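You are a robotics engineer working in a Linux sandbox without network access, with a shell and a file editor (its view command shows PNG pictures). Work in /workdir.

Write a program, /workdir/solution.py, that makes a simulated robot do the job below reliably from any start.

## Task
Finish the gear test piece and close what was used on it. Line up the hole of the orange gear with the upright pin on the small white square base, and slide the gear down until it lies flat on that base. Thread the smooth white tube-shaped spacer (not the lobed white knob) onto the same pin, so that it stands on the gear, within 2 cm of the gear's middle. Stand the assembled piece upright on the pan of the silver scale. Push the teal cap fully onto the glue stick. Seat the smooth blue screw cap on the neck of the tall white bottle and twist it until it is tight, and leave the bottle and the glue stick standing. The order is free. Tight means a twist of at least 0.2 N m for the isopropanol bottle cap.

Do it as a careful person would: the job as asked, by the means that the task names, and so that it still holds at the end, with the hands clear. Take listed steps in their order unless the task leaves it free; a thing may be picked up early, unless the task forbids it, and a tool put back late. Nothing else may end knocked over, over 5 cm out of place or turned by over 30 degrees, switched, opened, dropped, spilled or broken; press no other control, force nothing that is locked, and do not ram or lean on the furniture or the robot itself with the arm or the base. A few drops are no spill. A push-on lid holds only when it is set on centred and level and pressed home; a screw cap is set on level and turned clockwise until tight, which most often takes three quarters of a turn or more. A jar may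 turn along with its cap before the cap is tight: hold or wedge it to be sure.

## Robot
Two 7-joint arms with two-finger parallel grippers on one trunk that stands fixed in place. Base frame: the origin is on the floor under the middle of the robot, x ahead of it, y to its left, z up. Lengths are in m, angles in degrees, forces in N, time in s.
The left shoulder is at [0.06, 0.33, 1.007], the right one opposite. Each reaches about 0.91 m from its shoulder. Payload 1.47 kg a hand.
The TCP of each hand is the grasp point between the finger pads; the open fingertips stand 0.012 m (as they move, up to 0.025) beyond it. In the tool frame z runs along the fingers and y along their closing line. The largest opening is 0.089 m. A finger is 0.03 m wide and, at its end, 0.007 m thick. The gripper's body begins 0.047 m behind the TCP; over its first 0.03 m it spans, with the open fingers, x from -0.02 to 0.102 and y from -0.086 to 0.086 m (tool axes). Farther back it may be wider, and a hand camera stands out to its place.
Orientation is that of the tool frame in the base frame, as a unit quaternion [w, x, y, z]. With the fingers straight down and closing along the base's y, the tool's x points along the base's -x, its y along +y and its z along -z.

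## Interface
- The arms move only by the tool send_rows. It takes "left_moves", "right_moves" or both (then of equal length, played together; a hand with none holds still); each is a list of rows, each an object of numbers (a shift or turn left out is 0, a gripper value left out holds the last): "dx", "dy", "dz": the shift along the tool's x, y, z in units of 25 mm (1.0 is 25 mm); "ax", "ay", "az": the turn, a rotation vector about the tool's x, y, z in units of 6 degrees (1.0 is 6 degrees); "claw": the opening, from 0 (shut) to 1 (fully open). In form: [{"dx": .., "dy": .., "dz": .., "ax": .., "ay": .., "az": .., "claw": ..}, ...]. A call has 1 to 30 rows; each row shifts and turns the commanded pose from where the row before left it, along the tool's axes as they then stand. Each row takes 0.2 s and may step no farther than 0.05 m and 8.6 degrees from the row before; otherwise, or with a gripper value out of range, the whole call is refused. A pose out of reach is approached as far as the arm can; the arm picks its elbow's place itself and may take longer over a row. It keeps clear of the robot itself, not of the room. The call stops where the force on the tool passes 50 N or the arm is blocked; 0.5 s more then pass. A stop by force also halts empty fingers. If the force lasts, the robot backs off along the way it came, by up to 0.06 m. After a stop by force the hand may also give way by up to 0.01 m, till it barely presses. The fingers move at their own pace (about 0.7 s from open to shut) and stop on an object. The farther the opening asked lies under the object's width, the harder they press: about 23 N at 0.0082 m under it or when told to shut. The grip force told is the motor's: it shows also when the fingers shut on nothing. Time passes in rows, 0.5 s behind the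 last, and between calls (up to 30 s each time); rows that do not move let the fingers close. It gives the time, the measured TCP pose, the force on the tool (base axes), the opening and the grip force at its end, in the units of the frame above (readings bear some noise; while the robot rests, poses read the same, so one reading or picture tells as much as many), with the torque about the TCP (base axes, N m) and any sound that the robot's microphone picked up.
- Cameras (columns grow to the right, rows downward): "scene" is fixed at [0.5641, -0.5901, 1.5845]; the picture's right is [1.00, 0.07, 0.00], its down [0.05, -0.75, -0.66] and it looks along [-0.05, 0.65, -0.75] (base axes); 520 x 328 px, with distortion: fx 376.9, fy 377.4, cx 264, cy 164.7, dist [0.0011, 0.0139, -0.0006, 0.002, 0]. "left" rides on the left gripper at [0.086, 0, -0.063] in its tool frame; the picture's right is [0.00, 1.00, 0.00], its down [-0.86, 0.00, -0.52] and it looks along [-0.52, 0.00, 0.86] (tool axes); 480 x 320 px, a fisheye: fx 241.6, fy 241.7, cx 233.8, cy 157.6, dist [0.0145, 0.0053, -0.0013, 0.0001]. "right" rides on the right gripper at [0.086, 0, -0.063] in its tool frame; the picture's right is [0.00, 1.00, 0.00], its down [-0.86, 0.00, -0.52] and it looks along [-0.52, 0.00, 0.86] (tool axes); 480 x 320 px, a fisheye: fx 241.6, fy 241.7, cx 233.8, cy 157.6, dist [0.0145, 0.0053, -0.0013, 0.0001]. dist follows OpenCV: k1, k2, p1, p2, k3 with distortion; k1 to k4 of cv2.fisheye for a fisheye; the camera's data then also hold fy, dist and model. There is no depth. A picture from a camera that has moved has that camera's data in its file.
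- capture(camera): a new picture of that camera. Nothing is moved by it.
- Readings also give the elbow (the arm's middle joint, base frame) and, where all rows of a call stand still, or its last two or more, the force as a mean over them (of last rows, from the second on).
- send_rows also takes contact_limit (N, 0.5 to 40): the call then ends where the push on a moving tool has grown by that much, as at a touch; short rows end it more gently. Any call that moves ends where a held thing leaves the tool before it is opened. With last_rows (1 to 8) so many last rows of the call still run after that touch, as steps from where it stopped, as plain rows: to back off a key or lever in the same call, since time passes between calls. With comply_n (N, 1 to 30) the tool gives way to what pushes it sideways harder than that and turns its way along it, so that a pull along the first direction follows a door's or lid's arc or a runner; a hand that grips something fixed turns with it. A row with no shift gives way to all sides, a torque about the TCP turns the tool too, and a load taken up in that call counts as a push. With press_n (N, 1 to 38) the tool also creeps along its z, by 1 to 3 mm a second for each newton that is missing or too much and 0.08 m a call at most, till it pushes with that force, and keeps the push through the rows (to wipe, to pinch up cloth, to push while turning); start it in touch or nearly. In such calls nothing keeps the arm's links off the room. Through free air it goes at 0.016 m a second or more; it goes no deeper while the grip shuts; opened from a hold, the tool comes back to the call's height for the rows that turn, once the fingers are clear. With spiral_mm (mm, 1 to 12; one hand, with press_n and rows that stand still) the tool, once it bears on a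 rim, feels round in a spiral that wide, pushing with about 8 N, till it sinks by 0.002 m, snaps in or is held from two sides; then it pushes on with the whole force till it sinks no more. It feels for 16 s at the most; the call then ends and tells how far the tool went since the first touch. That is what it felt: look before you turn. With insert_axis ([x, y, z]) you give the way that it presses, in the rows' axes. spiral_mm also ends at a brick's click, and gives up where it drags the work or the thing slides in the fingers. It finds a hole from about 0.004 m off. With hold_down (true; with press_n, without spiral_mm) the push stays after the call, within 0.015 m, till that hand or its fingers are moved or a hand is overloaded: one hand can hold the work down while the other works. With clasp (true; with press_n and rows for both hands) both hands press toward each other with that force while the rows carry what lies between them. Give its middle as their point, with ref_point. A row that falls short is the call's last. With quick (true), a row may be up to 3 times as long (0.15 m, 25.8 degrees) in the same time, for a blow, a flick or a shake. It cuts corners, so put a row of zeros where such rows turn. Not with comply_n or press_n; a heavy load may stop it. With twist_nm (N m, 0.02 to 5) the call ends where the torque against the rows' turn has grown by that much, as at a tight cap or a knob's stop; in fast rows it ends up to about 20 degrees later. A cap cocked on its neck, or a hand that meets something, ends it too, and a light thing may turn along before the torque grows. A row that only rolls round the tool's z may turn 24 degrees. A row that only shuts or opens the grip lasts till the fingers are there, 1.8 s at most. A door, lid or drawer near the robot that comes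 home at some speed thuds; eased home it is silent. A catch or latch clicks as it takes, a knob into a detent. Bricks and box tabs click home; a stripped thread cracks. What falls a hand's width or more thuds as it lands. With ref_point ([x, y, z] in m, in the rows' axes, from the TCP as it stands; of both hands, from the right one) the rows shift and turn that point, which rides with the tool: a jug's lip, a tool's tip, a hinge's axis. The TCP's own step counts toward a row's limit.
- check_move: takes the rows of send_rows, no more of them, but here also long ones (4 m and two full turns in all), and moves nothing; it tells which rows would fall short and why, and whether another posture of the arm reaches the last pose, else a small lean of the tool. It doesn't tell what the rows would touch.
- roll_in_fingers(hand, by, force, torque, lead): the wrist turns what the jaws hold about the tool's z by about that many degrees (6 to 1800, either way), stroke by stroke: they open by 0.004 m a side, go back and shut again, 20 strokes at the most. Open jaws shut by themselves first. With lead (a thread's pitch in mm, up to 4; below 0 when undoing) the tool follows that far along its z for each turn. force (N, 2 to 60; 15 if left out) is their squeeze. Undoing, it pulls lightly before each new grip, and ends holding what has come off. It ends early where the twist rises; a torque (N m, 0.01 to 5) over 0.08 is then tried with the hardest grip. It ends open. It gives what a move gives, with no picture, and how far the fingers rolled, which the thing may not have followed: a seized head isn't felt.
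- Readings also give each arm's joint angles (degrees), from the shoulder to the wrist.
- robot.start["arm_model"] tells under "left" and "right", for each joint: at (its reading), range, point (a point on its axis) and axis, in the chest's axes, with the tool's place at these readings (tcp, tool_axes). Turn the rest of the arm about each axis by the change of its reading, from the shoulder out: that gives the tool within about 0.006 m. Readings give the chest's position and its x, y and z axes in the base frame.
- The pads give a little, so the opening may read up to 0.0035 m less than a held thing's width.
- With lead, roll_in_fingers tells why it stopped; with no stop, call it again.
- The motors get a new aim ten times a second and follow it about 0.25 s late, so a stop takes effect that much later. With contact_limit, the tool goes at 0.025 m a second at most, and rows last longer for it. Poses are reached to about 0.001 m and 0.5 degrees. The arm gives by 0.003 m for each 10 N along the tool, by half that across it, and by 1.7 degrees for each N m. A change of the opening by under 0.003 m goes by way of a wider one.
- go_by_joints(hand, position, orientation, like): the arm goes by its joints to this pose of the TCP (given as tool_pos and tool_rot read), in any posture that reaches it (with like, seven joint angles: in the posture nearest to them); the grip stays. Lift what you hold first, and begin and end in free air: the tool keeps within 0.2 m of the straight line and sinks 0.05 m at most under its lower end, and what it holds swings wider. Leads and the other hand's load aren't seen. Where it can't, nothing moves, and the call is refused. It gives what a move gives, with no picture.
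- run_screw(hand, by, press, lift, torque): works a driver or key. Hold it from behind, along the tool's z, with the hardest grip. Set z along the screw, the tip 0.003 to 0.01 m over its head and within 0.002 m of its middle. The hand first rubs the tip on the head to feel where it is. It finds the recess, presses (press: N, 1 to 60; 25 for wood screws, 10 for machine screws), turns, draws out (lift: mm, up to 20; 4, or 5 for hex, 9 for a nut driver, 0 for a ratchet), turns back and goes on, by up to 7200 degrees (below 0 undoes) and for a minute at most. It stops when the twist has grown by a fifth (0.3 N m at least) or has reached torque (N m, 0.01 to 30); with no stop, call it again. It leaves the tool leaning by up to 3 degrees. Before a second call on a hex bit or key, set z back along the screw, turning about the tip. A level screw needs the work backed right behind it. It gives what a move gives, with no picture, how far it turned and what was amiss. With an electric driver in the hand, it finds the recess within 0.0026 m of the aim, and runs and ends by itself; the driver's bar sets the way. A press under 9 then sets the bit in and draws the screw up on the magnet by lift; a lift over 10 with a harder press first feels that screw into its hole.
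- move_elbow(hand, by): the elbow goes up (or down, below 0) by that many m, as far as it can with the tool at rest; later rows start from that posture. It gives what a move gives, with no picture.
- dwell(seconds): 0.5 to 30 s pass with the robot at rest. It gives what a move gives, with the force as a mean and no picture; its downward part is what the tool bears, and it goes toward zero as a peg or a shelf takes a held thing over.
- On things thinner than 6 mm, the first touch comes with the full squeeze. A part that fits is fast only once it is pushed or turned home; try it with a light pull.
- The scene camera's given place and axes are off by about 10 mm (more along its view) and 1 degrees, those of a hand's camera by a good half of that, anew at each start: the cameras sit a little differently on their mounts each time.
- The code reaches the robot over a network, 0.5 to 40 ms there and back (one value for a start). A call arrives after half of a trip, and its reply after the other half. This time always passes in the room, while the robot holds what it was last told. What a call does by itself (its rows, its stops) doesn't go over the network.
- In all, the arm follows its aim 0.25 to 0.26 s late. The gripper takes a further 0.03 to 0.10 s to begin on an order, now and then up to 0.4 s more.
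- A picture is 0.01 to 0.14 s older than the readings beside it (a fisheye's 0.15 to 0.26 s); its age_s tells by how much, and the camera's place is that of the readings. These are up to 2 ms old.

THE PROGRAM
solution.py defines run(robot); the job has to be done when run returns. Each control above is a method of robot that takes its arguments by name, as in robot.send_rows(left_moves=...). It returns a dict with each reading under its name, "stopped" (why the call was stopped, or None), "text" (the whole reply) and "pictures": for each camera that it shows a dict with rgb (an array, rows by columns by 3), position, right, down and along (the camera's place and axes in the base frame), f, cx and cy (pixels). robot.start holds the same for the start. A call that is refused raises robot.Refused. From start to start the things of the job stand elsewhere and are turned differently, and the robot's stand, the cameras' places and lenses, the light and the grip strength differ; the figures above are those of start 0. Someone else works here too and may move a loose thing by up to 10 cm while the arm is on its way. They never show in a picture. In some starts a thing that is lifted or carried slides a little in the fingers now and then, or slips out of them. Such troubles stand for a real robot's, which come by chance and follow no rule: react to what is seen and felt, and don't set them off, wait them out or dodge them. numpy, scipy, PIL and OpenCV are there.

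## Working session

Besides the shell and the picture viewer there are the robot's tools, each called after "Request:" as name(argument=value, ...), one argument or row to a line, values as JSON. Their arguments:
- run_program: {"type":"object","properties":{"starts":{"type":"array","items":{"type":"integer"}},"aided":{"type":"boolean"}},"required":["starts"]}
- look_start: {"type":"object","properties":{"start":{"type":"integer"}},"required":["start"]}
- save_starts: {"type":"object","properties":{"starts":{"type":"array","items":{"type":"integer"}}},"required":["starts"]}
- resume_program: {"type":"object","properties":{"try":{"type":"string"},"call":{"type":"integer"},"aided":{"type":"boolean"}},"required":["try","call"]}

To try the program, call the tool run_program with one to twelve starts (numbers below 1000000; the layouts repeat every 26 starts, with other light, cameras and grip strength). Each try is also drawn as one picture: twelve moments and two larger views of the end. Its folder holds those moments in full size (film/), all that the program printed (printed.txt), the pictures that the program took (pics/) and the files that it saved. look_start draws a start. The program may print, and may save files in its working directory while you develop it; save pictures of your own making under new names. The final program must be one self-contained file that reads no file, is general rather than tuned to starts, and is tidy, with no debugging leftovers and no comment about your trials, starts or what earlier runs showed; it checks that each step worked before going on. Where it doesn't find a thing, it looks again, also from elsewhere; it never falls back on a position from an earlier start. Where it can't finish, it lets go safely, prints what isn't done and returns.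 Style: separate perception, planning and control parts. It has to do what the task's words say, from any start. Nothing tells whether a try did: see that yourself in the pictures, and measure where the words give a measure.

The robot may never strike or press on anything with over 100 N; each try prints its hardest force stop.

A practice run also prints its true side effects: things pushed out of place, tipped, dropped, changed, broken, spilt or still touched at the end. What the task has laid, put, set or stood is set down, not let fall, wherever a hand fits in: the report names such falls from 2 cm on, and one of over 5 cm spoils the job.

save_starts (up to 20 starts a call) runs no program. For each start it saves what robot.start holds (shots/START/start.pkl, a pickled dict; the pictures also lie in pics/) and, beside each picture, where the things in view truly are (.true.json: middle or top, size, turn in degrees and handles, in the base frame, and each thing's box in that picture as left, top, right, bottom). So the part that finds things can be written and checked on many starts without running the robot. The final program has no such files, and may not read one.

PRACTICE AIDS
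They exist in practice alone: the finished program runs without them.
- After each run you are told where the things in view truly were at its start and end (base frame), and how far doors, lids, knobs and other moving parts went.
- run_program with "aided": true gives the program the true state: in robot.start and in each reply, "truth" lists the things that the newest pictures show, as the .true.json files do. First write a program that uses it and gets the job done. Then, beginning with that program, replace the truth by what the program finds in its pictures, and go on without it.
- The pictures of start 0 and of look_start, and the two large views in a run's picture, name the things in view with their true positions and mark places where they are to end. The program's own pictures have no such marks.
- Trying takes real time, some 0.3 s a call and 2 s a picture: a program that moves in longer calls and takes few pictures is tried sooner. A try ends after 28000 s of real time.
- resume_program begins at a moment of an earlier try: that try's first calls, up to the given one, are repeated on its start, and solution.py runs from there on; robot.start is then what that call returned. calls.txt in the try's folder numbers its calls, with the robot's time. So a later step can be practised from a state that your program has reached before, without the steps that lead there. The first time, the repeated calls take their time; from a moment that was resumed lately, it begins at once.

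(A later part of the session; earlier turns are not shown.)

```bash
cd /workdir; wc -l src/*.py solution.py; cat src/p0_head.py
```

```text
    20 src/dev_fault.py
    58 src/dev_wrap.py
   170 src/p0_head.py
   667 src/p1_see.py
    29 src/p1_stub.py
   298 src/p2_plan.py
   146 src/p3_ctrl.py
   559 src/p4_job.py
  1840 solution.py
  3787 total
"""Finish the gear test piece, stand it on the scale, cap the glue stick and the bottle.

Perception finds the things in the hand cameras' pictures, planning chooses hands, grasps
and routes, control moves the arms, and the job strings the checked steps together.
Lengths are in m, angles in degrees, forces in N.
"""
from dataclasses import dataclass, replace
from functools import cached_property, lru_cache, partial
from itertools import combinations, product

import cv2
import numpy as np
from scipy import ndimage
from scipy.optimize import least_squares
from scipy.spatial.transform import Rotation

# --------------------------------------------------------------------------------------
# Common ground: the things of the job and a little geometry
# --------------------------------------------------------------------------------------

HANDS = ("left", "right")
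UP = np.array([0.0, 0.0, 1.0])
NOMINAL_BENCH_HEIGHT = 0.76
FULL_OPENING = 0.089


@dataclass(frozen=True)
class Shape:
    """A thing's size, and how wide it is and how far above its foot the fingers take it."""
    radius: float
    height: float
    grip_width: float = 0.0
    grip_above: float = 0.0


SHAPES = {
    "gear": Shape(0.027, 0.016, 0.053, 0.003),
    "spacer": Shape(0.015, 0.025, 0.030, 0.006),
    "axle": Shape(0.042, 0.045, 0.060, 0.0012),
    "glue cap": Shape(0.0125, 0.028, 0.025, 0.008),
    "glue stick": Shape(0.0125, 0.087, 0.025, 0.040),
    "bottle cap": Shape(0.017, 0.016, 0.034, 0.003),
    "bottle": Shape(0.035, 0.183, 0.029, 0.168),
    "scale": Shape(0.139, 0.018),
}
BASE_SIDE, BASE_HEIGHT = 0.060, 0.007
SCALE_SIDES, SCALE_CORNER = (0.22, 0.17), 0.025
RECTANGLES = {"axle": (BASE_SIDE, BASE_SIDE), "scale": SCALE_SIDES}

# Each part's carrier, and the height of the part's foot over the carrier's when it is home.
SEATS = {
    "gear": ("axle", BASE_HEIGHT),
    "spacer": ("axle", BASE_HEIGHT + SHAPES["gear"].height),
    "glue cap": ("glue stick", 0.068),
    "bottle cap": ("bottle", 0.172),
}

# How the spacer may come to rest after a slip, as its lean and the height of its middle:
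# loose, or on the pin while the piece leans on the scale's rim.
LOOSE_ATTITUDES = ((90.0, 0.015), (72.0, 0.019), (45.0, 0.0195), (30.0, 0.018), (15.0, 0.016),
                   (0.0, 0.0355))
PINNED_ATTITUDES = ((15.0, 0.043), (23.0, 0.046), (31.0, 0.048))
LYING_LEAN = 60.0


class Trouble(Exception):
    """A step did not go as planned and may be tried again."""


@dataclass(frozen=True)
class Place:
    """Where a thing stands: the middle of its foot, and its turn about the vertical."""
    foot: np.ndarray
    yaw: float = 0.0


@dataclass(frozen=True)
class Askew:
    """The spacer out of its upright stand: its middle, and whither and how far its top leans."""
    middle: np.ndarray
    yaw: float
    lean: float


@dataclass(frozen=True)
class Pose:
    """A tool pose with level jaws: fingers down, turned by yaw, tilted towards the camera."""
    point: np.ndarray
    yaw: float
    tilt: float = 0.0

    @cached_property
    def axes(self):
        return Rotation.from_euler("ZY", [self.yaw, 180.0 + self.tilt], degrees=True).as_matrix()

    def shifted(self, shift):
        return replace(self, point=self.point + shift)

    def at_height(self, height):
        return self.shifted(UP * (height - self.point[2]))

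    def towards(self, other, share):
        return Pose(self.point + share * (other.point - self.point),
                    self.yaw + share * (other.yaw - self.yaw),
                    self.tilt + share * (other.tilt - self.tilt))


@dataclass(frozen=True)
class Load:
    """What a hand holds: its foot in the tool frame, and the tool's tilt and yaw against it.

    Where the camera first saw the foot is kept too, so that a later slide can be told.
    """
    name: str
    foot: np.ndarray
    tilt: float = 0.0
    turn: float = 0.0
    seen: np.ndarray = None

    @classmethod
    def taken(cls, name, place, grasp):
        return cls(name, (place.foot - grasp.point) @ grasp.axes, grasp.tilt, place.yaw - grasp.yaw)

    def pose_for(self, foot, yaw):
        pose = Pose(foot, yaw, self.tilt)
        return pose.shifted(-pose.axes @ self.foot)

    def place_at(self, pose):
        return Place(pose.point + pose.axes @ self.foot, pose.yaw + self.turn)

    @property
    def below(self):
        return self.pose_for(np.zeros(3), 0.0).point[2]

    @property
    def points(self):
        return self.foot + circle(SHAPES[self.name].radius, 12) @ Pose(UP, 0.0, self.tilt).axes


def unit(vectors):
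    return vectors / np.maximum(np.linalg.norm(vectors, axis=-1, keepdims=True), 1e-12)


def heading(angle):
    """The level unit vectors at these angles from the base's x."""
    angle = np.radians(angle)
    return np.stack([np.cos(angle), np.sin(angle), np.zeros_like(angle)], -1)


def circle(radius, count=36):
    return radius * heading(np.arange(count) * 360.0 / count)


def yaw_turn(yaw):
    return Rotation.from_euler("z", yaw, degrees=True).as_matrix()


def level_distance(a, b):
    return np.linalg.norm((a - b)[..., :2], axis=-1)


def other_hand(hand):
    return HANDS[1 - HANDS.index(hand)]


def fingertip_length(opening):
    """How far the fingertips stand beyond the TCP; they swing forward as they shut."""
    return np.sqrt(0.055 ** 2 - (opening / 2 - 0.009) ** 2) - 0.0298
```

```bash
cd /workdir; cat src/p1_see.py
```

```text
# --------------------------------------------------------------------------------------
# Perception: camera calibration, a search by colour, and outlines fitted to edges
# --------------------------------------------------------------------------------------

CAMERA_IN_TOOL = np.array([0.0862, 0.0, -0.063])
CAMERA_AXES = Rotation.from_euler("YZ", [-31.14, 90.0], degrees=True).as_matrix()
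WORK_AREA = ((0.2, 1.0), (-0.6, 0.75))
WITHIN_REACH = ((0.24, 0.74), (-0.55, 0.65))
SEARCH_RADIUS = 0.2
MAP_CELL, TEXTURE_CELL = 0.0025, 0.00125
DEPTH_DOUBT, CROSS_DOUBT = 0.0027, 0.0007
FAIR_FIT, GOOD_FIT, ASKEW_FIT = 0.33, 0.5, 0.6

# Other round white things pass for the spacer unless more is asked of it.
LEAST_FIT = {"spacer": 0.72}

# Mixes of red, green and blue that are high on things of these colours.
LIGHT, DARK = (0.1, 0.3, 0.6), (-0.4, -0.3, -0.3)
ORANGE, BLUE, TEAL = (0.9, 0.4, -0.8), (-0.8, 0.0, 0.8), (-0.9, 0.9, 0.0)

# An outline shows where the camera sees one of its faces: the wall's outer or inner side
# (1 or -1), or the upper or lower end (1 or -1).
ALL_ROUND, NEAR, FAR, UPPER_HOLE, LOWER_HOLE = (1, 1), (1, -1), (-1, 0), (0, 1), (0, -1)


def camera_axes(picture):
    return Rotation.from_matrix(np.array([picture[key] for key in ("right", "down", "along")]).T
                                ).as_matrix()


def tool_frame_of(picture):
    """The TCP and the tool's axes that go with a hand camera's picture."""
    axes = camera_axes(picture) @ CAMERA_AXES.T
    return np.array(picture["position"]) - axes @ CAMERA_IN_TOOL, axes


def ramp(values, start, end):
    return np.clip((values - start) / (end - start), 0.0, 1.0)


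def area_around(point, reach):
    return [(middle - reach, middle + reach) for middle in point[:2]]


def level_grid(cell, height, area=WORK_AREA):
    x, y = np.meshgrid(*(np.arange(low, high, cell) for low, high in area), indexing="ij")
    return np.stack([x, y, np.full_like(x, height)], -1).astype(np.float32)


def read(image, pixels, interpolation=cv2.INTER_LINEAR):
    """An image's values at a table of pixel positions; zero outside the image."""
    return cv2.remap(image, pixels.astype(np.float32), None, interpolation)


class View:
    """A hand camera's picture with the camera's corrected pose."""

    def __init__(self, hand, picture, opening):
        self.hand, self.picture = hand, picture
        self.tool_point, self.tool_axes = tool_frame_of(picture)
        self.given_point, self.given_axes = np.array(picture["position"]), camera_axes(picture)
        self.point, self.axes = self.given_point, self.given_axes
        self.colour = cv2.GaussianBlur(picture["rgb"].astype(np.float32), (0, 0), 0.6)
        self.wood = np.zeros(3)
        self.opening = opening

    def correct(self, mount):
        """Apply the shift and turn by which the camera really sits on its mount."""
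        self.point = self.given_point + self.given_axes @ mount[:3]
        self.axes = self.given_axes @ Rotation.from_rotvec(mount[3:]).as_matrix()

    def project(self, points):
        local = (points - self.point) @ self.axes
        aside = np.hypot(local[..., 0], local[..., 1])
        angle = np.minimum(np.arctan2(aside, local[..., 2]), 1.6)
        lens = self.picture
        stretch = angle * np.polyval([*lens["dist"][3::-1], 1.0], angle ** 2) / (aside + 1e-9)
        bent = local[..., :2] * stretch[..., None]
        return bent * [lens["f"], lens["fy"]] + [lens["cx"], lens["cy"]]

    def without(self, mask, solids):
        """The mask with the pictures of these convex solids cut out."""
        mask = mask.copy()
        for corners in solids:
            hull = cv2.convexHull(np.round(self.project(corners)).astype(np.int32))
            cv2.fillConvexPoly(mask, hull, 0)
            cv2.polylines(mask, [hull], True, 0, 4)
        return mask

    @cached_property
    def open_pixels(self):
        """1 where the picture shows the room, 0 at its border and on the hand itself."""
        rows, columns = np.indices(self.colour.shape[:2])
        lens, jaw = self.picture, self.opening / 2
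        mask = np.hypot(columns - lens["cx"], rows - lens["cy"]) < 255
        mask &= (rows > 3) & (rows < 0.92 * len(rows))
        mask &= (columns > 3) & (columns < columns.max() - 3)
        boxes = [((-0.016, 0.016), (jaw, jaw + 0.013), (-0.03, fingertip_length(self.opening))),
                 ((-0.018, 0.018), (jaw, jaw + 0.045), (-0.06, -0.035))]
        solids = [self.tool_point + np.array(list(product(*box))) * [1, side, 1] @ self.tool_axes.T
                  for box in boxes for side in (1, -1)]
        return self.without(mask.astype(np.uint8), solids)

    @cached_property
    def tones(self):
        """Blueness, greenness and brightness, on a log scale that takes out the shading."""
        red, green, blue = np.moveaxis(np.log(self.colour + 4.0), -1, 0)
        return np.stack([blue - red, green - (red + blue) / 2, (red + green + blue) / 3], -1)

    @cached_property
    def classes(self):
        """How well each pixel fits each colour, judged against the bench's wood."""
        blue, green, bright = np.moveaxis(self.tones - self.wood, -1, 0)
        grey = ramp(blue, 0.35, 0.6) * ramp(blue, 1.2, 1.0) * ramp(np.abs(green), 0.2, 0.1)
        wood = ramp(blue, -0.4, -0.28) * ramp(blue, 0.5, 0.35) * ramp(np.abs(green), 0.14, 0.08)
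        warmth = self.colour @ ORANGE
        classes = {
            "wood": wood,
            "orange": ramp(warmth / np.median(warmth[wood >= 0.5 * wood.max()]).clip(20), 1.0, 1.7),
            "dark": ramp(bright, 0.1, -0.4),
            "grey": grey * ramp(bright, -0.9, -0.5),
            "white": grey * ramp(bright, -0.1, 0.3),
            "blue": ramp(blue, 1.0, 1.4) * ramp(green, 0.2, 0.1),
            "teal": ramp(blue, 0.7, 1.1) * ramp(green, 0.14, 0.25)}
        return {name: image.astype(np.float32) for name, image in classes.items()}

    def steepness(self, points):
        """The cosine of the angle from the vertical under which the points are seen."""
        return unit(self.point - points)[..., 2]


def bench_texture(view, grid):
    """The view laid flat on the bench and evened out, and where it can be trusted."""
    pixels = view.project(grid)
    flat = read(np.ascontiguousarray(view.tones[..., 2]), pixels, cv2.INTER_CUBIC)
    fine = cv2.GaussianBlur(flat, (0, 0), 1.2) - cv2.GaussianBlur(flat, (0, 0), 6)
    fine /= np.sqrt(cv2.GaussianBlur(fine * fine, (0, 0), 10)) + 0.004
    usable = read(view.open_pixels, pixels, cv2.INTER_NEAREST) * (view.steepness(grid) > 0.62)
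    return np.clip(128 + 45 * fine, 0, 255).astype(np.uint8), cv2.erode(usable, np.ones((25, 25)))


def matched_rays(views, height, levels):
    """Pairs of rays, in camera axes, that show the same patch in two views of one camera."""
    grid = level_grid(TEXTURE_CELL, height)
    textures = [bench_texture(view, grid) for view in views]
    corners = [cv2.goodFeaturesToTrack(image, 500, 0.03, 12, mask=usable, blockSize=15)
               for image, usable in textures]
    matches = []
    for a, b in combinations(range(len(views)), 2):
        if views[a].hand != views[b].hand or corners[a] is None:
            continue
        here = corners[a][read(textures[b][1], corners[a], cv2.INTER_NEAREST)[:, 0] > 0]
        if len(here) < 5:
            continue
        there, found, misfit = cv2.calcOpticalFlowPyrLK(
            textures[a][0], textures[b][0], here, None, winSize=(23, 23), maxLevel=levels)
        good = (found[:, 0] > 0) & (misfit[:, 0] < 20)
        spots = [grid[0, 0] + TEXTURE_CELL * cells[good, 0, ::-1] @ np.eye(2, 3)
                 for cells in (here, there)]
        matches.append([(view, unit(spot - view.point) @ view.axes)
                        for view, spot in zip((views[a], views[b]), spots)])
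    return matches


def calibrate(views):
    """Find each camera's mount and the bench's height, so that all views agree on the bench.

    A patch above the bench is displaced only along its parallax, so the two directions are
    judged apart and such a patch still counts across it.
    """
    def apply(values):
        mounts = dict(zip(HANDS, values[1:].reshape(2, 6)))
        for view in views:
            view.correct(mounts[view.hand])
        return mounts

    def misfits(values, matches, tolerance):
        apply(values)
        gaps = []
        for pair in matches:
            slopes = [(rays := local @ view.axes.T) / rays[:, 2:] for view, local in pair]
            hits = [view.point + slope * (values[0] - view.point[2])
                    for (view, _), slope in zip(pair, slopes)]
            gap, parallax = hits[0] - hits[1], unit(slopes[0] - slopes[1])
            gaps += [np.sum(gap * parallax, -1), np.cross(gap, parallax)[:, 2]]
        gaps = np.concatenate(gaps) / tolerance
        return np.concatenate([np.sign(gaps) * np.sqrt(np.log1p(gaps ** 2)),
                               values[1:] / np.tile(np.repeat([0.005, 0.01], 3), 2)])

    values = np.concatenate([[NOMINAL_BENCH_HEIGHT], np.zeros(12)])
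    for levels, tolerances in ((2, (0.004, 0.001)), (1, (0.001, 0.0003))):
        matches = matched_rays(views, values[0], levels)
        for tolerance in tolerances:
            values = least_squares(misfits, values, args=(matches, tolerance), x_scale=0.001,
                                   max_nfev=15).x
        apply(values)
    return values[0], apply(values)


def colour_map(views, colour, grid):
    """How much each cell of a level grid looks like the colour, over all views that show it."""
    total, weight = 0.0, 1e-3
    for view in views:
        pixels = view.project(grid)
        shown = read(view.open_pixels, pixels, cv2.INTER_NEAREST) * view.steepness(grid) ** 4
        total, weight = total + shown * read(view.classes[colour], pixels), weight + shown
    return (total / weight).astype(np.float32)


class Bench:
    """The bench top: its outline and where clutter lies on it."""

    def __init__(self, scene, views):
        self.grid = level_grid(MAP_CELL, scene.height)
        wood = (cv2.blur(colour_map(views, "wood", self.grid), (3, 3)) > 0.4).astype(np.uint8)
        patches, _ = ndimage.label(cv2.morphologyEx(wood, cv2.MORPH_OPEN, np.ones((7, 7))))
        largest = patches == 1 + np.argmax(np.bincount(patches.ravel())[1:])
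        outline = cv2.convexHull(cv2.findNonZero(largest.astype(np.uint8)))
        top = cv2.fillConvexPoly(np.zeros_like(wood), outline, 1)
        clutter = cv2.erode(top, np.ones((9, 9))) > wood
        for name in scene.places:
            clutter &= scene.beside(name, self.grid) > 0.006 + 0.3 * SHAPES[name].height
        clutter = cv2.morphologyEx(clutter.astype(np.uint8), cv2.MORPH_OPEN, np.ones((4, 4)))
        self.from_edge = ndimage.distance_transform_edt(top) * MAP_CELL
        self.from_clutter = ndimage.distance_transform_edt(clutter == 0) * MAP_CELL

    def cell(self, points):
        cells = np.round((points - self.grid[0, 0])[..., :2] / MAP_CELL).astype(int)
        return tuple(np.moveaxis(np.clip(cells, 0, np.array(self.from_edge.shape) - 1), -1, 0))

    def clutter_distance(self, points):
        return self.from_clutter[self.cell(points)]

    def is_under(self, point):
        return self.from_edge[self.cell(point)] > 0.01

    def spots(self, margin):
        """Points of the top that lie at least this far from its edge."""
        return self.grid[::4, ::4][self.from_edge[::4, ::4] > margin].astype(float)


@dataclass(frozen=True)
class Edge:
    """A closed anticlockwise outline; the mix of red, green and blue is higher inside it."""
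    points: np.ndarray
    mix: tuple
    faces: tuple = ALL_ROUND


@dataclass(frozen=True)
class Look:
    """A thing's looks: rings (colour, height, inner radius, outer radius, weight) and edges.

    The edges repeat after a turn by the period, which is 0 for a round thing.
    """
    rings: tuple
    edges: tuple
    period: float = 0.0
    on_any_shade: bool = False
    lean: float = 0.0


def rim(radius, height, mix, faces=ALL_ROUND, count=40):
    return Edge(circle(radius, count) + UP * height, mix, faces)


def rounded_rectangle(sides, corner, height, mix):
    half = np.array([*sides, 0.0]) / 2
    turns = [[1, 1, 0], [-1, 1, 0], [-1, -1, 0], [1, -1, 0], [1, 1, 0]] * half
    lines = []
    for start, end in zip(turns, turns[1:]):
        cut = corner * unit(end - start)
        lines.append(np.linspace(start + cut, end - cut, 20))
    return Edge(np.concatenate(lines) + UP * height, mix)


def teeth(root, tip, count, height, mix):
    angles = np.arange(8 * count) * 360.0 / (8 * count)
    radii = np.interp(np.cos(np.radians(count * angles)), (-0.5, 0.65), (root, tip))
    return Edge(radii[:, None] * heading(angles) + UP * height, mix)


LOOKS = {
    "gear": Look((("orange", 0.016, 0.007, 0.021, 0.7), ("orange", 0.016, 0.031, 0.038, -0.7),
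                  ("dark", 0.016, 0.0, 0.002, 0.6), ("dark", 0.016, 0.008, 0.020, -1.0)),
                 (teeth(0.0232, 0.027, 18, 0.016, ORANGE), rim(0.0047, 0.016, DARK)), period=20.0),
    "spacer": Look((("white", 0.025, 0.007, 0.014, 1.0), ("white", 0.025, 0.019, 0.025, -0.7),
                    ("white", 0.025, 0.0, 0.003, -0.4)),
                   (rim(0.015, 0.025, LIGHT), rim(0.0058, 0.025, DARK))),
    "axle": Look((("white", 0.007, 0.0, 0.030, 1.0), ("white", 0.007, 0.044, 0.052, -1.0)),
                 (rounded_rectangle((BASE_SIDE, BASE_SIDE), 0.003, BASE_HEIGHT, LIGHT),),
                 period=90.0, on_any_shade=True),
    "glue cap": Look((("teal", 0.028, 0.0, 0.011, 1.0), ("teal", 0.028, 0.018, 0.024, -1.0)),
                     (rim(0.0122, 0.028, TEAL), rim(0.0121, 0.0, TEAL, NEAR))),
    "glue stick": Look((("white", 0.087, 0.0, 0.008, 0.6), ("white", 0.068, 0.0, 0.011, 0.5),
                        ("white", 0.087, 0.018, 0.026, -0.7)),
                       (rim(0.0082, 0.087, LIGHT), rim(0.0124, 0.068, LIGHT, NEAR),
                        rim(0.0124, 0.0, DARK, NEAR, 20))),
    "bottle cap": Look((("blue", 0.016, 0.0, 0.015, 1.0), ("blue", 0.016, 0.021, 0.028, -1.0)),
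                       (rim(0.0166, 0.016, BLUE), rim(0.0165, 0.0, BLUE, NEAR))),
    "bottle": Look((("grey", 0.14, 0.0, 0.030, 0.6), ("wood", 0.0, 0.045, 0.06, 0.3),
                    ("wood", 0.0, 0.0, 0.03, -0.5), ("blue", 0.166, 0.014, 0.019, 1.5)),
                   (rim(0.0128, 0.183, DARK), rim(0.017, 0.165, BLUE, NEAR, 60))),
    "scale": Look((("grey", 0.018, 0.0, 0.085, 1.0), ("wood", 0.018, 0.13, 0.15, 0.7)),
                  (rounded_rectangle(SCALE_SIDES, SCALE_CORNER, 0.018, (-0.8, 0.0, 1.0)),),
                  period=180.0),
}

# The pin fills the seated gear's hole, and the seated cap runs into the blue ring on the neck.
SEATED_EDGES = {
    "gear": LOOKS["gear"].edges[:1],
    "bottle cap": (rim(0.0166, 0.016, BLUE, FAR), rim(0.017, -0.007, BLUE, NEAR)),
}

# In the fingers' shadow the spacer is now lighter, now darker than what lies behind it.
HELD_LOOKS = {
    "spacer": replace(LOOKS["spacer"], on_any_shade=True,
< truncated lines 318-376 >
...    walls = np.cross(tangents, turn[:, 2])
        for view, mask in self.views:
            pixels = view.project(points)
            along = unit(view.project(points + 1e-4 * tangents) - pixels)
            sights = unit(view.point - points)
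            facing = np.column_stack([np.sum(walls * sights, -1), sights @ turn[:, 2]])
            shown = read(mask, pixels[None], cv2.INTER_NEAREST)[0] > 0
            shown &= (sights[:, 2] > 0.45) & np.any(self.faces * facing > (0.025, 0.3), -1)
            if shown.any():
                yield view, shown, points[shown], along[shown, ::-1] * [-1, 1]

    def contrast(self, view, pixels, normals, mixes, span):
        """The fall of the colour mix across the edge, and the brightness there."""
        inner, outer = (read(view.colour, pixels + side * span * normals) for side in (-1, 1))
        brightness = 30.0 + np.mean(inner + outer, -1) / 2
        if self.on_any_shade:
            return 0.6 * np.linalg.norm(inner - outer, axis=-1), brightness
        return np.sum((inner - outer) * mixes, -1), brightness

    def coarse(self, foot, shifts):
        """The (foot, yaw), over these shifts and all yaws, at which the edges stand out most."""
        best = (-np.inf, foot, 0.0)
        step = np.degrees(0.0016 / np.linalg.norm(self.points[:, :2], axis=-1).max()) + 0.5
        for yaw in np.arange(0.0, max(self.period, step), step):
            total, count = np.zeros(len(shifts)), 1
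            for view, shown, points, normals in self.samples(foot, yaw):
                pixels = view.project(points + shifts[:, None])
                fall, level = self.contrast(view, pixels, normals, self.mixes[shown], 1.3)
                total, count = total + np.tanh(6 * fall / level).sum(1), count + len(points)
            if total.max() / count > best[0]:
                best = (total.max() / count, foot + shifts[total.argmax()], yaw)
        return best[1:]

    def edge_offsets(self, view, pixels, normals, mixes):
        """How far outward, in pixels, each point's edge lies, and how clear it is (0 to 1)."""
        steps = np.arange(-2.5, 2.51, 0.25)
        across = pixels + steps[:, None, None] * normals
        fall, level = self.contrast(view, across, normals, mixes, 0.8)
        peak, steepest = fall.argmax(0), fall.max(0)
        top = np.maximum(fall - 0.7 * steepest, 0.0) * (np.abs(steps[:, None] - steps[peak]) < 1.3)
        clear = ramp(steepest / level.mean(0), 0.025, 0.09) * (peak > 0) * (peak < len(steps) - 1)
        return steps @ top / (top.sum(0) + 1e-9), clear

    def fine(self, foot, yaw, free_height=False):
        """The fitted place and the share of the outline that was found there.

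        Blur makes an edge look a little wider or narrower than it is, so each edge may swell,
        unless the height is wanted: that shows only in the edges' size.
        """
        stiffness = np.diag([0.3, 0.3, 0.01 if free_height else 1e6, 0.01 if self.period else 1e6]
                            + [1e6 if free_height else 6.0] * self.owners.shape[1])
        swells, quality = np.zeros(self.owners.shape[1]), 0.0
        for tolerance in (1.5, 1.0, 0.7, 0.5, 0.5):
            found = []
            for view, shown, points, normals in self.samples(foot, yaw):
                pixels = view.project(points)
                nudges = [*(0.001 * np.eye(3)), np.radians(1.0) * np.cross(UP, points - foot)]
                slopes = [np.sum((view.project(points + nudge) - pixels) * normals, -1)
                          for nudge in nudges]
                found.append((np.column_stack([*slopes, self.owners[shown]]),
                              *self.edge_offsets(view, pixels, normals, self.mixes[shown])))
            if sum(len(rows) for rows, _, _ in found) < 0.25 * len(self.points):
                return Place(foot, yaw), 0.0
            rows, offsets, clears = map(np.concatenate, zip(*found))
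            weights = clears / (1 + ((offsets - rows[:, 4:] @ swells) / tolerance) ** 2)
            weighted = rows.T * weights
            step = np.linalg.solve(weighted @ rows + stiffness, weighted @ offsets)
            foot, yaw, swells = foot + 0.001 * step[:3], yaw + step[3], step[4:]
            quality = np.mean(clears * (np.abs(offsets - rows @ step) < 1.0))
        return Place(foot, yaw), quality


def outline_tangents(points):
    """Unit tangents of a closed outline, each from the nearer neighbours only."""
    ahead = np.roll(points, -1, 0) - points
    links = unit(ahead) * (np.linalg.norm(ahead, axis=-1, keepdims=True)
                           < 1.3 * np.median(np.linalg.norm(ahead, axis=-1)) + 0.001)
    return unit(links + np.roll(links, 1, 0))


def shift_grid(reach, step, *directions):
    ticks = np.arange(-reach, reach + step / 2, step)
    return np.array(list(product(ticks, repeat=len(directions)))) @ np.array(directions)


def solid(name, foot):
    """Points whose hull is the thing, taken as an upright cylinder."""
    ring = foot + circle(SHAPES[name].radius, 16)
    return np.vstack([ring, ring + UP * SHAPES[name].height])


def measure(look, foot, views, reach, covers=()):
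    """The place, within reach of this foot, that best fits the edges, and the fit's quality."""
    fit = OutlineFit(look, views, covers)
    return fit.fine(*fit.coarse(foot, shift_grid(reach, max(0.001, reach / 8), *np.eye(3)[:2])))


def measure_load(load, view):
    """The load as it sits in the fingers now; a slide along the line of sight shows least well.

    The jaws centre a load, so an offset seen across them is the camera's own error. It is
    kept, as the camera makes the same error with the carrier.
    """
    fit = OutlineFit(HELD_LOOKS.get(load.name, LOOKS[load.name]), [view])
    expected = view.tool_point + view.tool_axes @ load.foot
    sight = unit(expected + UP * SHAPES[load.name].height / 2 - view.point)
    shifts = shift_grid(0.0182, 0.0007, view.tool_axes[:, 2])
    shifts = (shifts[:, None] + shift_grid(0.0045, 0.0015, view.tool_axes[:, 0])).reshape(-1, 3)
    place, quality = fit.fine(*fit.coarse(expected, shifts), free_height=True)
    if quality < FAIR_FIT:
        return load
    seen = (place.foot - view.tool_point) @ view.tool_axes
    if load.seen is None:
        across = np.clip(seen, -0.001, 0.001) * [0, 1, 0]
        return replace(load, foot=load.foot + across, seen=seen)
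    slide, sight = (seen - load.seen) * [1, 0, 1], sight @ view.tool_axes
    if np.hypot(slide @ sight / DEPTH_DOUBT, np.cross(slide, sight)[1] / CROSS_DOUBT) < 1:
        return load
    return replace(load, foot=load.foot + slide, seen=seen)


class Cameras:
    """What has been learnt of the hand cameras; it turns their pictures into views."""

    def __init__(self):
        self.mounts = {hand: np.zeros(6) for hand in HANDS}
        self.woods = {hand: np.zeros(3) for hand in HANDS}

    def view(self, hand, picture, opening):
        view = View(hand, picture, opening)
        view.correct(self.mounts[hand])
        view.wood = self.woods[hand]
        return view

    def calibrate(self, views):
        """Learn the mounts and the wood's colour from views of the bench; returns its height."""
        height, self.mounts = calibrate(views)
        for hand in HANDS:
            own = [view for view in views if view.hand == hand]
            tones = np.concatenate([view.tones[view.open_pixels > 0] for view in own])
            self.woods[hand] = np.median(tones[(tones[:, 0] < -0.45) & (tones[:, 2] > 3.5)], axis=0)
            for view in own:
                view.wood = self.woods[hand]
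        return height


class Scene:
    """Where the things stand, which of them sit on each other, and which are in a hand."""

    def __init__(self, height):
        self.height = height
        self.bench = None
        self.places = {}
        self.carried = set()
        self.confirmed = {}
        self.refuted = {name: [] for name in SHAPES}

    def top(self, name):
        return self.places[name].foot[2] + SHAPES[name].height

    def beside(self, name, points):
        """How far the points lie outside the thing's footprint."""
        place = self.places[name]
        if name not in RECTANGLES:
            return level_distance(points, place.foot) - SHAPES[name].radius
        local = (points - place.foot) @ yaw_turn(place.yaw)
        return np.max(np.abs(local[..., :2]) - np.array(RECTANGLES[name]) / 2, axis=-1)

    def distance(self, name, points):
        """How far the points lie from the thing; the pin counts as wide as the spacer."""
        foot, beside = self.places[name].foot, self.beside(name, points)
        above = points[..., 2] - self.top(name)
        if name != "axle":
            return np.maximum(beside, above)
        return np.minimum(np.maximum(beside, points[..., 2] - foot[2] - BASE_HEIGHT),
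                          np.maximum(level_distance(points, foot) - SHAPES["spacer"].radius, above))

    def away_from_scale(self, point):
        """The level direction in which the point lies from the scale's rim."""
        turn = yaw_turn(self.places["scale"].yaw)
        local = ((point - self.places["scale"].foot) @ turn)[:2]
        half = np.array(SCALE_SIDES) / 2 - SCALE_CORNER
        return turn[:, :2] @ unit(local - np.clip(local, -half, half))

    def ground(self, point):
        """The point of the bench, or of the scale's pan, that lies under this one."""
        on_pan = "scale" in self.places and self.beside("scale", point) < 0
        return np.array([*point[:2], self.top("scale") if on_pan else self.height])

    def seat(self, part):
        carrier, height = SEATS[part]
        return self.places[carrier].foot + UP * height

    def seated(self, part):
        return (part in SEATS and part in self.places and SEATS[part][0] in self.places
                and np.linalg.norm(self.places[part].foot - self.seat(part)) < 0.005)

    def pile(self, name):
        """The thing with all that it sits on or carries, from the bottom up."""
        bottom = SEATS[name][0] if self.seated(name) else name
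        return [bottom] + [part for part in SEATS if SEATS[part][0] == bottom and self.seated(part)]

    def move(self, name, place):
        """Note where a thing has been put or seen from close by; its pile goes with it."""
        shift = place.foot - self.places[name].foot
        for other in self.pile(name):
            self.confirmed[other] = self.places[other].foot + shift
            self.places[other] = replace(self.places[other], foot=self.confirmed[other])
        self.places[name] = place

    def covers(self, name):
        """Solids that hide some of the thing from above."""
        pile = self.pile(name)
        return [solid(part, self.places[part].foot) for part in pile[pile.index(name) + 1:]]

    def locate(self, name, view, covers=()):
        """The thing's place in a view, near where it is thought to be, and the fit's quality."""
        return measure(look_of(name, self.seated(name)), self.places[name].foot, [view], 0.008,
                       [*self.covers(name), *covers])

    def credit(self, name, foot):
        """A find counts less in the clutter, and where a closer look has shown nothing."""
        doubts = sum(level_distance(foot, refuted) < 0.007 for refuted in self.refuted[name])
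        if self.bench and name != "scale" and self.bench.clutter_distance(foot) == 0:
            doubts += 1
        return 0.4 ** doubts

    def grounds(self, name, near):
        """The (height, area) of each ground on which to seek it, anywhere or near a point."""
        if name == "scale":
            return [(self.height, WORK_AREA)]
        anywhere = near is None
        grounds = [(self.height, WITHIN_REACH if anywhere else area_around(near, SEARCH_RADIUS))]
        if "scale" in self.places and (anywhere or self.beside("scale", near) < SEARCH_RADIUS / 2):
            grounds.append((self.top("scale"), area_around(self.places["scale"].foot, 0.11)))
        return grounds

    def find(self, name, views, near):
        """The thing's likeliest place, loose or seated, or None."""
        lifts = [0.0, SEATS[name][1]] if name in SEATS else [0.0]
        best = (0.1, None)
        for (ground, area), lift in product(self.grounds(name, near), lifts):
            for score, foot in colour_candidates(LOOKS[name], views, ground + lift, area):
                if name != "scale" and abs(self.ground(foot)[2] - ground) > 0.001:
                    continue
                score = min(score, 1.0) * self.credit(name, foot)
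                if score > max(best[0], 0.2):
                    place, quality = measure(look_of(name, lift > 0), foot, views,
                                             0.015 if name == "scale" else 0.005)
                    if quality > LEAST_FIT.get(name, GOOD_FIT) and score * quality > best[0]:
                        best = (score * quality, place)
                if best[0] > 0.7:
                    return best[1]
        return best[1]

    def find_askew(self, views, near, attitudes):
        """The spacer in one of these attitudes, each a lean and a height of its middle, or None."""
        area, shifts = area_around(near, SEARCH_RADIUS), shift_grid(0.008, 0.002, *np.eye(3)[:2])
        best = (ASKEW_FIT, None)
        for lean, height in attitudes:
            look = askew_look(lean)
            fit = OutlineFit(look, views)
            for _, middle in colour_candidates(look, views, self.height + height, area, 5):
                place, quality = fit.fine(*fit.coarse(middle, shifts), free_height=True)
                if quality > best[0] and len(list(fit.samples(place.foot, place.yaw))) > 1:
                    best = (quality, Askew(place.foot, place.yaw, lean))
        return best[1]

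    def recognise(self, name, views, near=None):
        """Find the thing anew, and what sat on it, from the top down; False if one is missing."""
        pile, found = self.pile(name), {}
        for sought in reversed(pile[pile.index(name):]):
            found[sought] = place = self.find(sought, views, near)
            if place is None:
                return False
            ground = self.ground(place.foot)
            if sought in SEATS and place.foot[2] > ground[2] + 0.003:
                carrier = SEATS[sought][0]
                if sought == "spacer":
                    seat, covers = ground + UP * BASE_HEIGHT, [solid(sought, place.foot)]
                    found["gear"], quality = measure(look_of("gear", seated=True), seat, views,
                                                     0.002, covers)
                    if quality < FAIR_FIT:
                        return False
                covers = [solid(part, place.foot) for part, place in found.items()]
                beneath, _ = measure(look_of(carrier), ground, views, 0.002, covers)
                found[carrier] = Place(ground, beneath.yaw)
                break
        self.places.update(found)
        return True
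```

```bash
cd /workdir; sed -n 312,380p src/p1_see.py
```

```text
    "bottle cap": (rim(0.0166, 0.016, BLUE, FAR), rim(0.017, -0.007, BLUE, NEAR)),
}

# In the fingers' shadow the spacer is now lighter, now darker than what lies behind it.
HELD_LOOKS = {
    "spacer": replace(LOOKS["spacer"], on_any_shade=True,
                      edges=(*LOOKS["spacer"].edges, rim(0.015, 0.0, LIGHT, NEAR))),
}


def look_of(name, seated=False):
    look = LOOKS[name]
    return replace(look, edges=SEATED_EDGES.get(name, look.edges)) if seated else look


def askew_look(lean):
    """The spacer about its middle, with its top tipped by this angle."""
    half = SHAPES["spacer"].height / 2
    edges = (rim(0.015, half, LIGHT), rim(0.0058, half, DARK, UPPER_HOLE, 20),
             rim(0.015, -half, LIGHT, NEAR), rim(0.0058, -half, DARK, LOWER_HOLE, 20))
    if lean > LYING_LEAN:
        rings = (("grey", 0.0, 0.0, 0.011, 1.0), ("grey", 0.0, 0.025, 0.031, -0.6))
    else:
        rings = tuple((colour, half, *rest) for colour, _, *rest in LOOKS["spacer"].rings)
    period = {0.0: 0.0, 90.0: 180.0}.get(lean, 360.0)
    return Look(rings, edges, period, on_any_shade=True, lean=lean)


def colour_candidates(look, views, floor, area, count=4):
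    """The best (score, foot) pairs for a thing that stands at this height within the area."""
    border = max(ring[3] for ring in look.rings)
    area = [(low - border, high + border) for low, high in area]
    maps, score = {}, 0.0
    for colour, height, inner, outer, weight in look.rings:
        if (colour, height) not in maps:
            grid = level_grid(MAP_CELL, floor + height, area)
            maps[colour, height] = colour_map(views, colour, grid)
        reach = int(outer / MAP_CELL) + 1
        radii = MAP_CELL * np.hypot(*np.mgrid[-reach:reach + 1, -reach:reach + 1])
        kernel = ((radii >= inner) & (radii <= outer)).astype(np.float32)
        score = score + weight * cv2.filter2D(maps[colour, height], -1, kernel / kernel.sum())
    inside = (slice(int(border / MAP_CELL), -int(border / MAP_CELL)),) * 2
    score, feet = score[inside], level_grid(MAP_CELL, floor, area)[inside].astype(float)
    peaks = score == ndimage.maximum_filter(score, 9)
    return [(score[peaks][k], feet[peaks][k]) for k in np.argsort(-score[peaks])[:count]]


class OutlineFit:
    """Fits a thing's edges to views, first by a grid search and then to a fraction of a pixel."""

    def __init__(self, look, views, covers=()):
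        edges, self.period, self.on_any_shade = look.edges, look.period, look.on_any_shade
        self.views = [(view, view.without(view.open_pixels, covers)) for view in views]
        self.points = np.concatenate([edge.points for edge in edges])
        self.tangents = np.concatenate([outline_tangents(edge.points) for edge in edges])
        self.owners = np.repeat(np.eye(len(edges)), [len(edge.points) for edge in edges], axis=0)
        self.mixes = self.owners @ [edge.mix for edge in edges]
        self.faces = self.owners @ [edge.faces for edge in edges]
        self.lean = Rotation.from_euler("y", look.lean, degrees=True).as_matrix()

    def samples(self, foot, yaw):
        """For each view: which edge points it shows, their places and outward picture normals."""
        turn = yaw_turn(yaw) @ self.lean
        points, tangents = foot + self.points @ turn.T, self.tangents @ turn.T
        walls = np.cross(tangents, turn[:, 2])
        for view, mask in self.views:
            pixels = view.project(points)
            along = unit(view.project(points + 1e-4 * tangents) - pixels)
            sights = unit(view.point - points)
```

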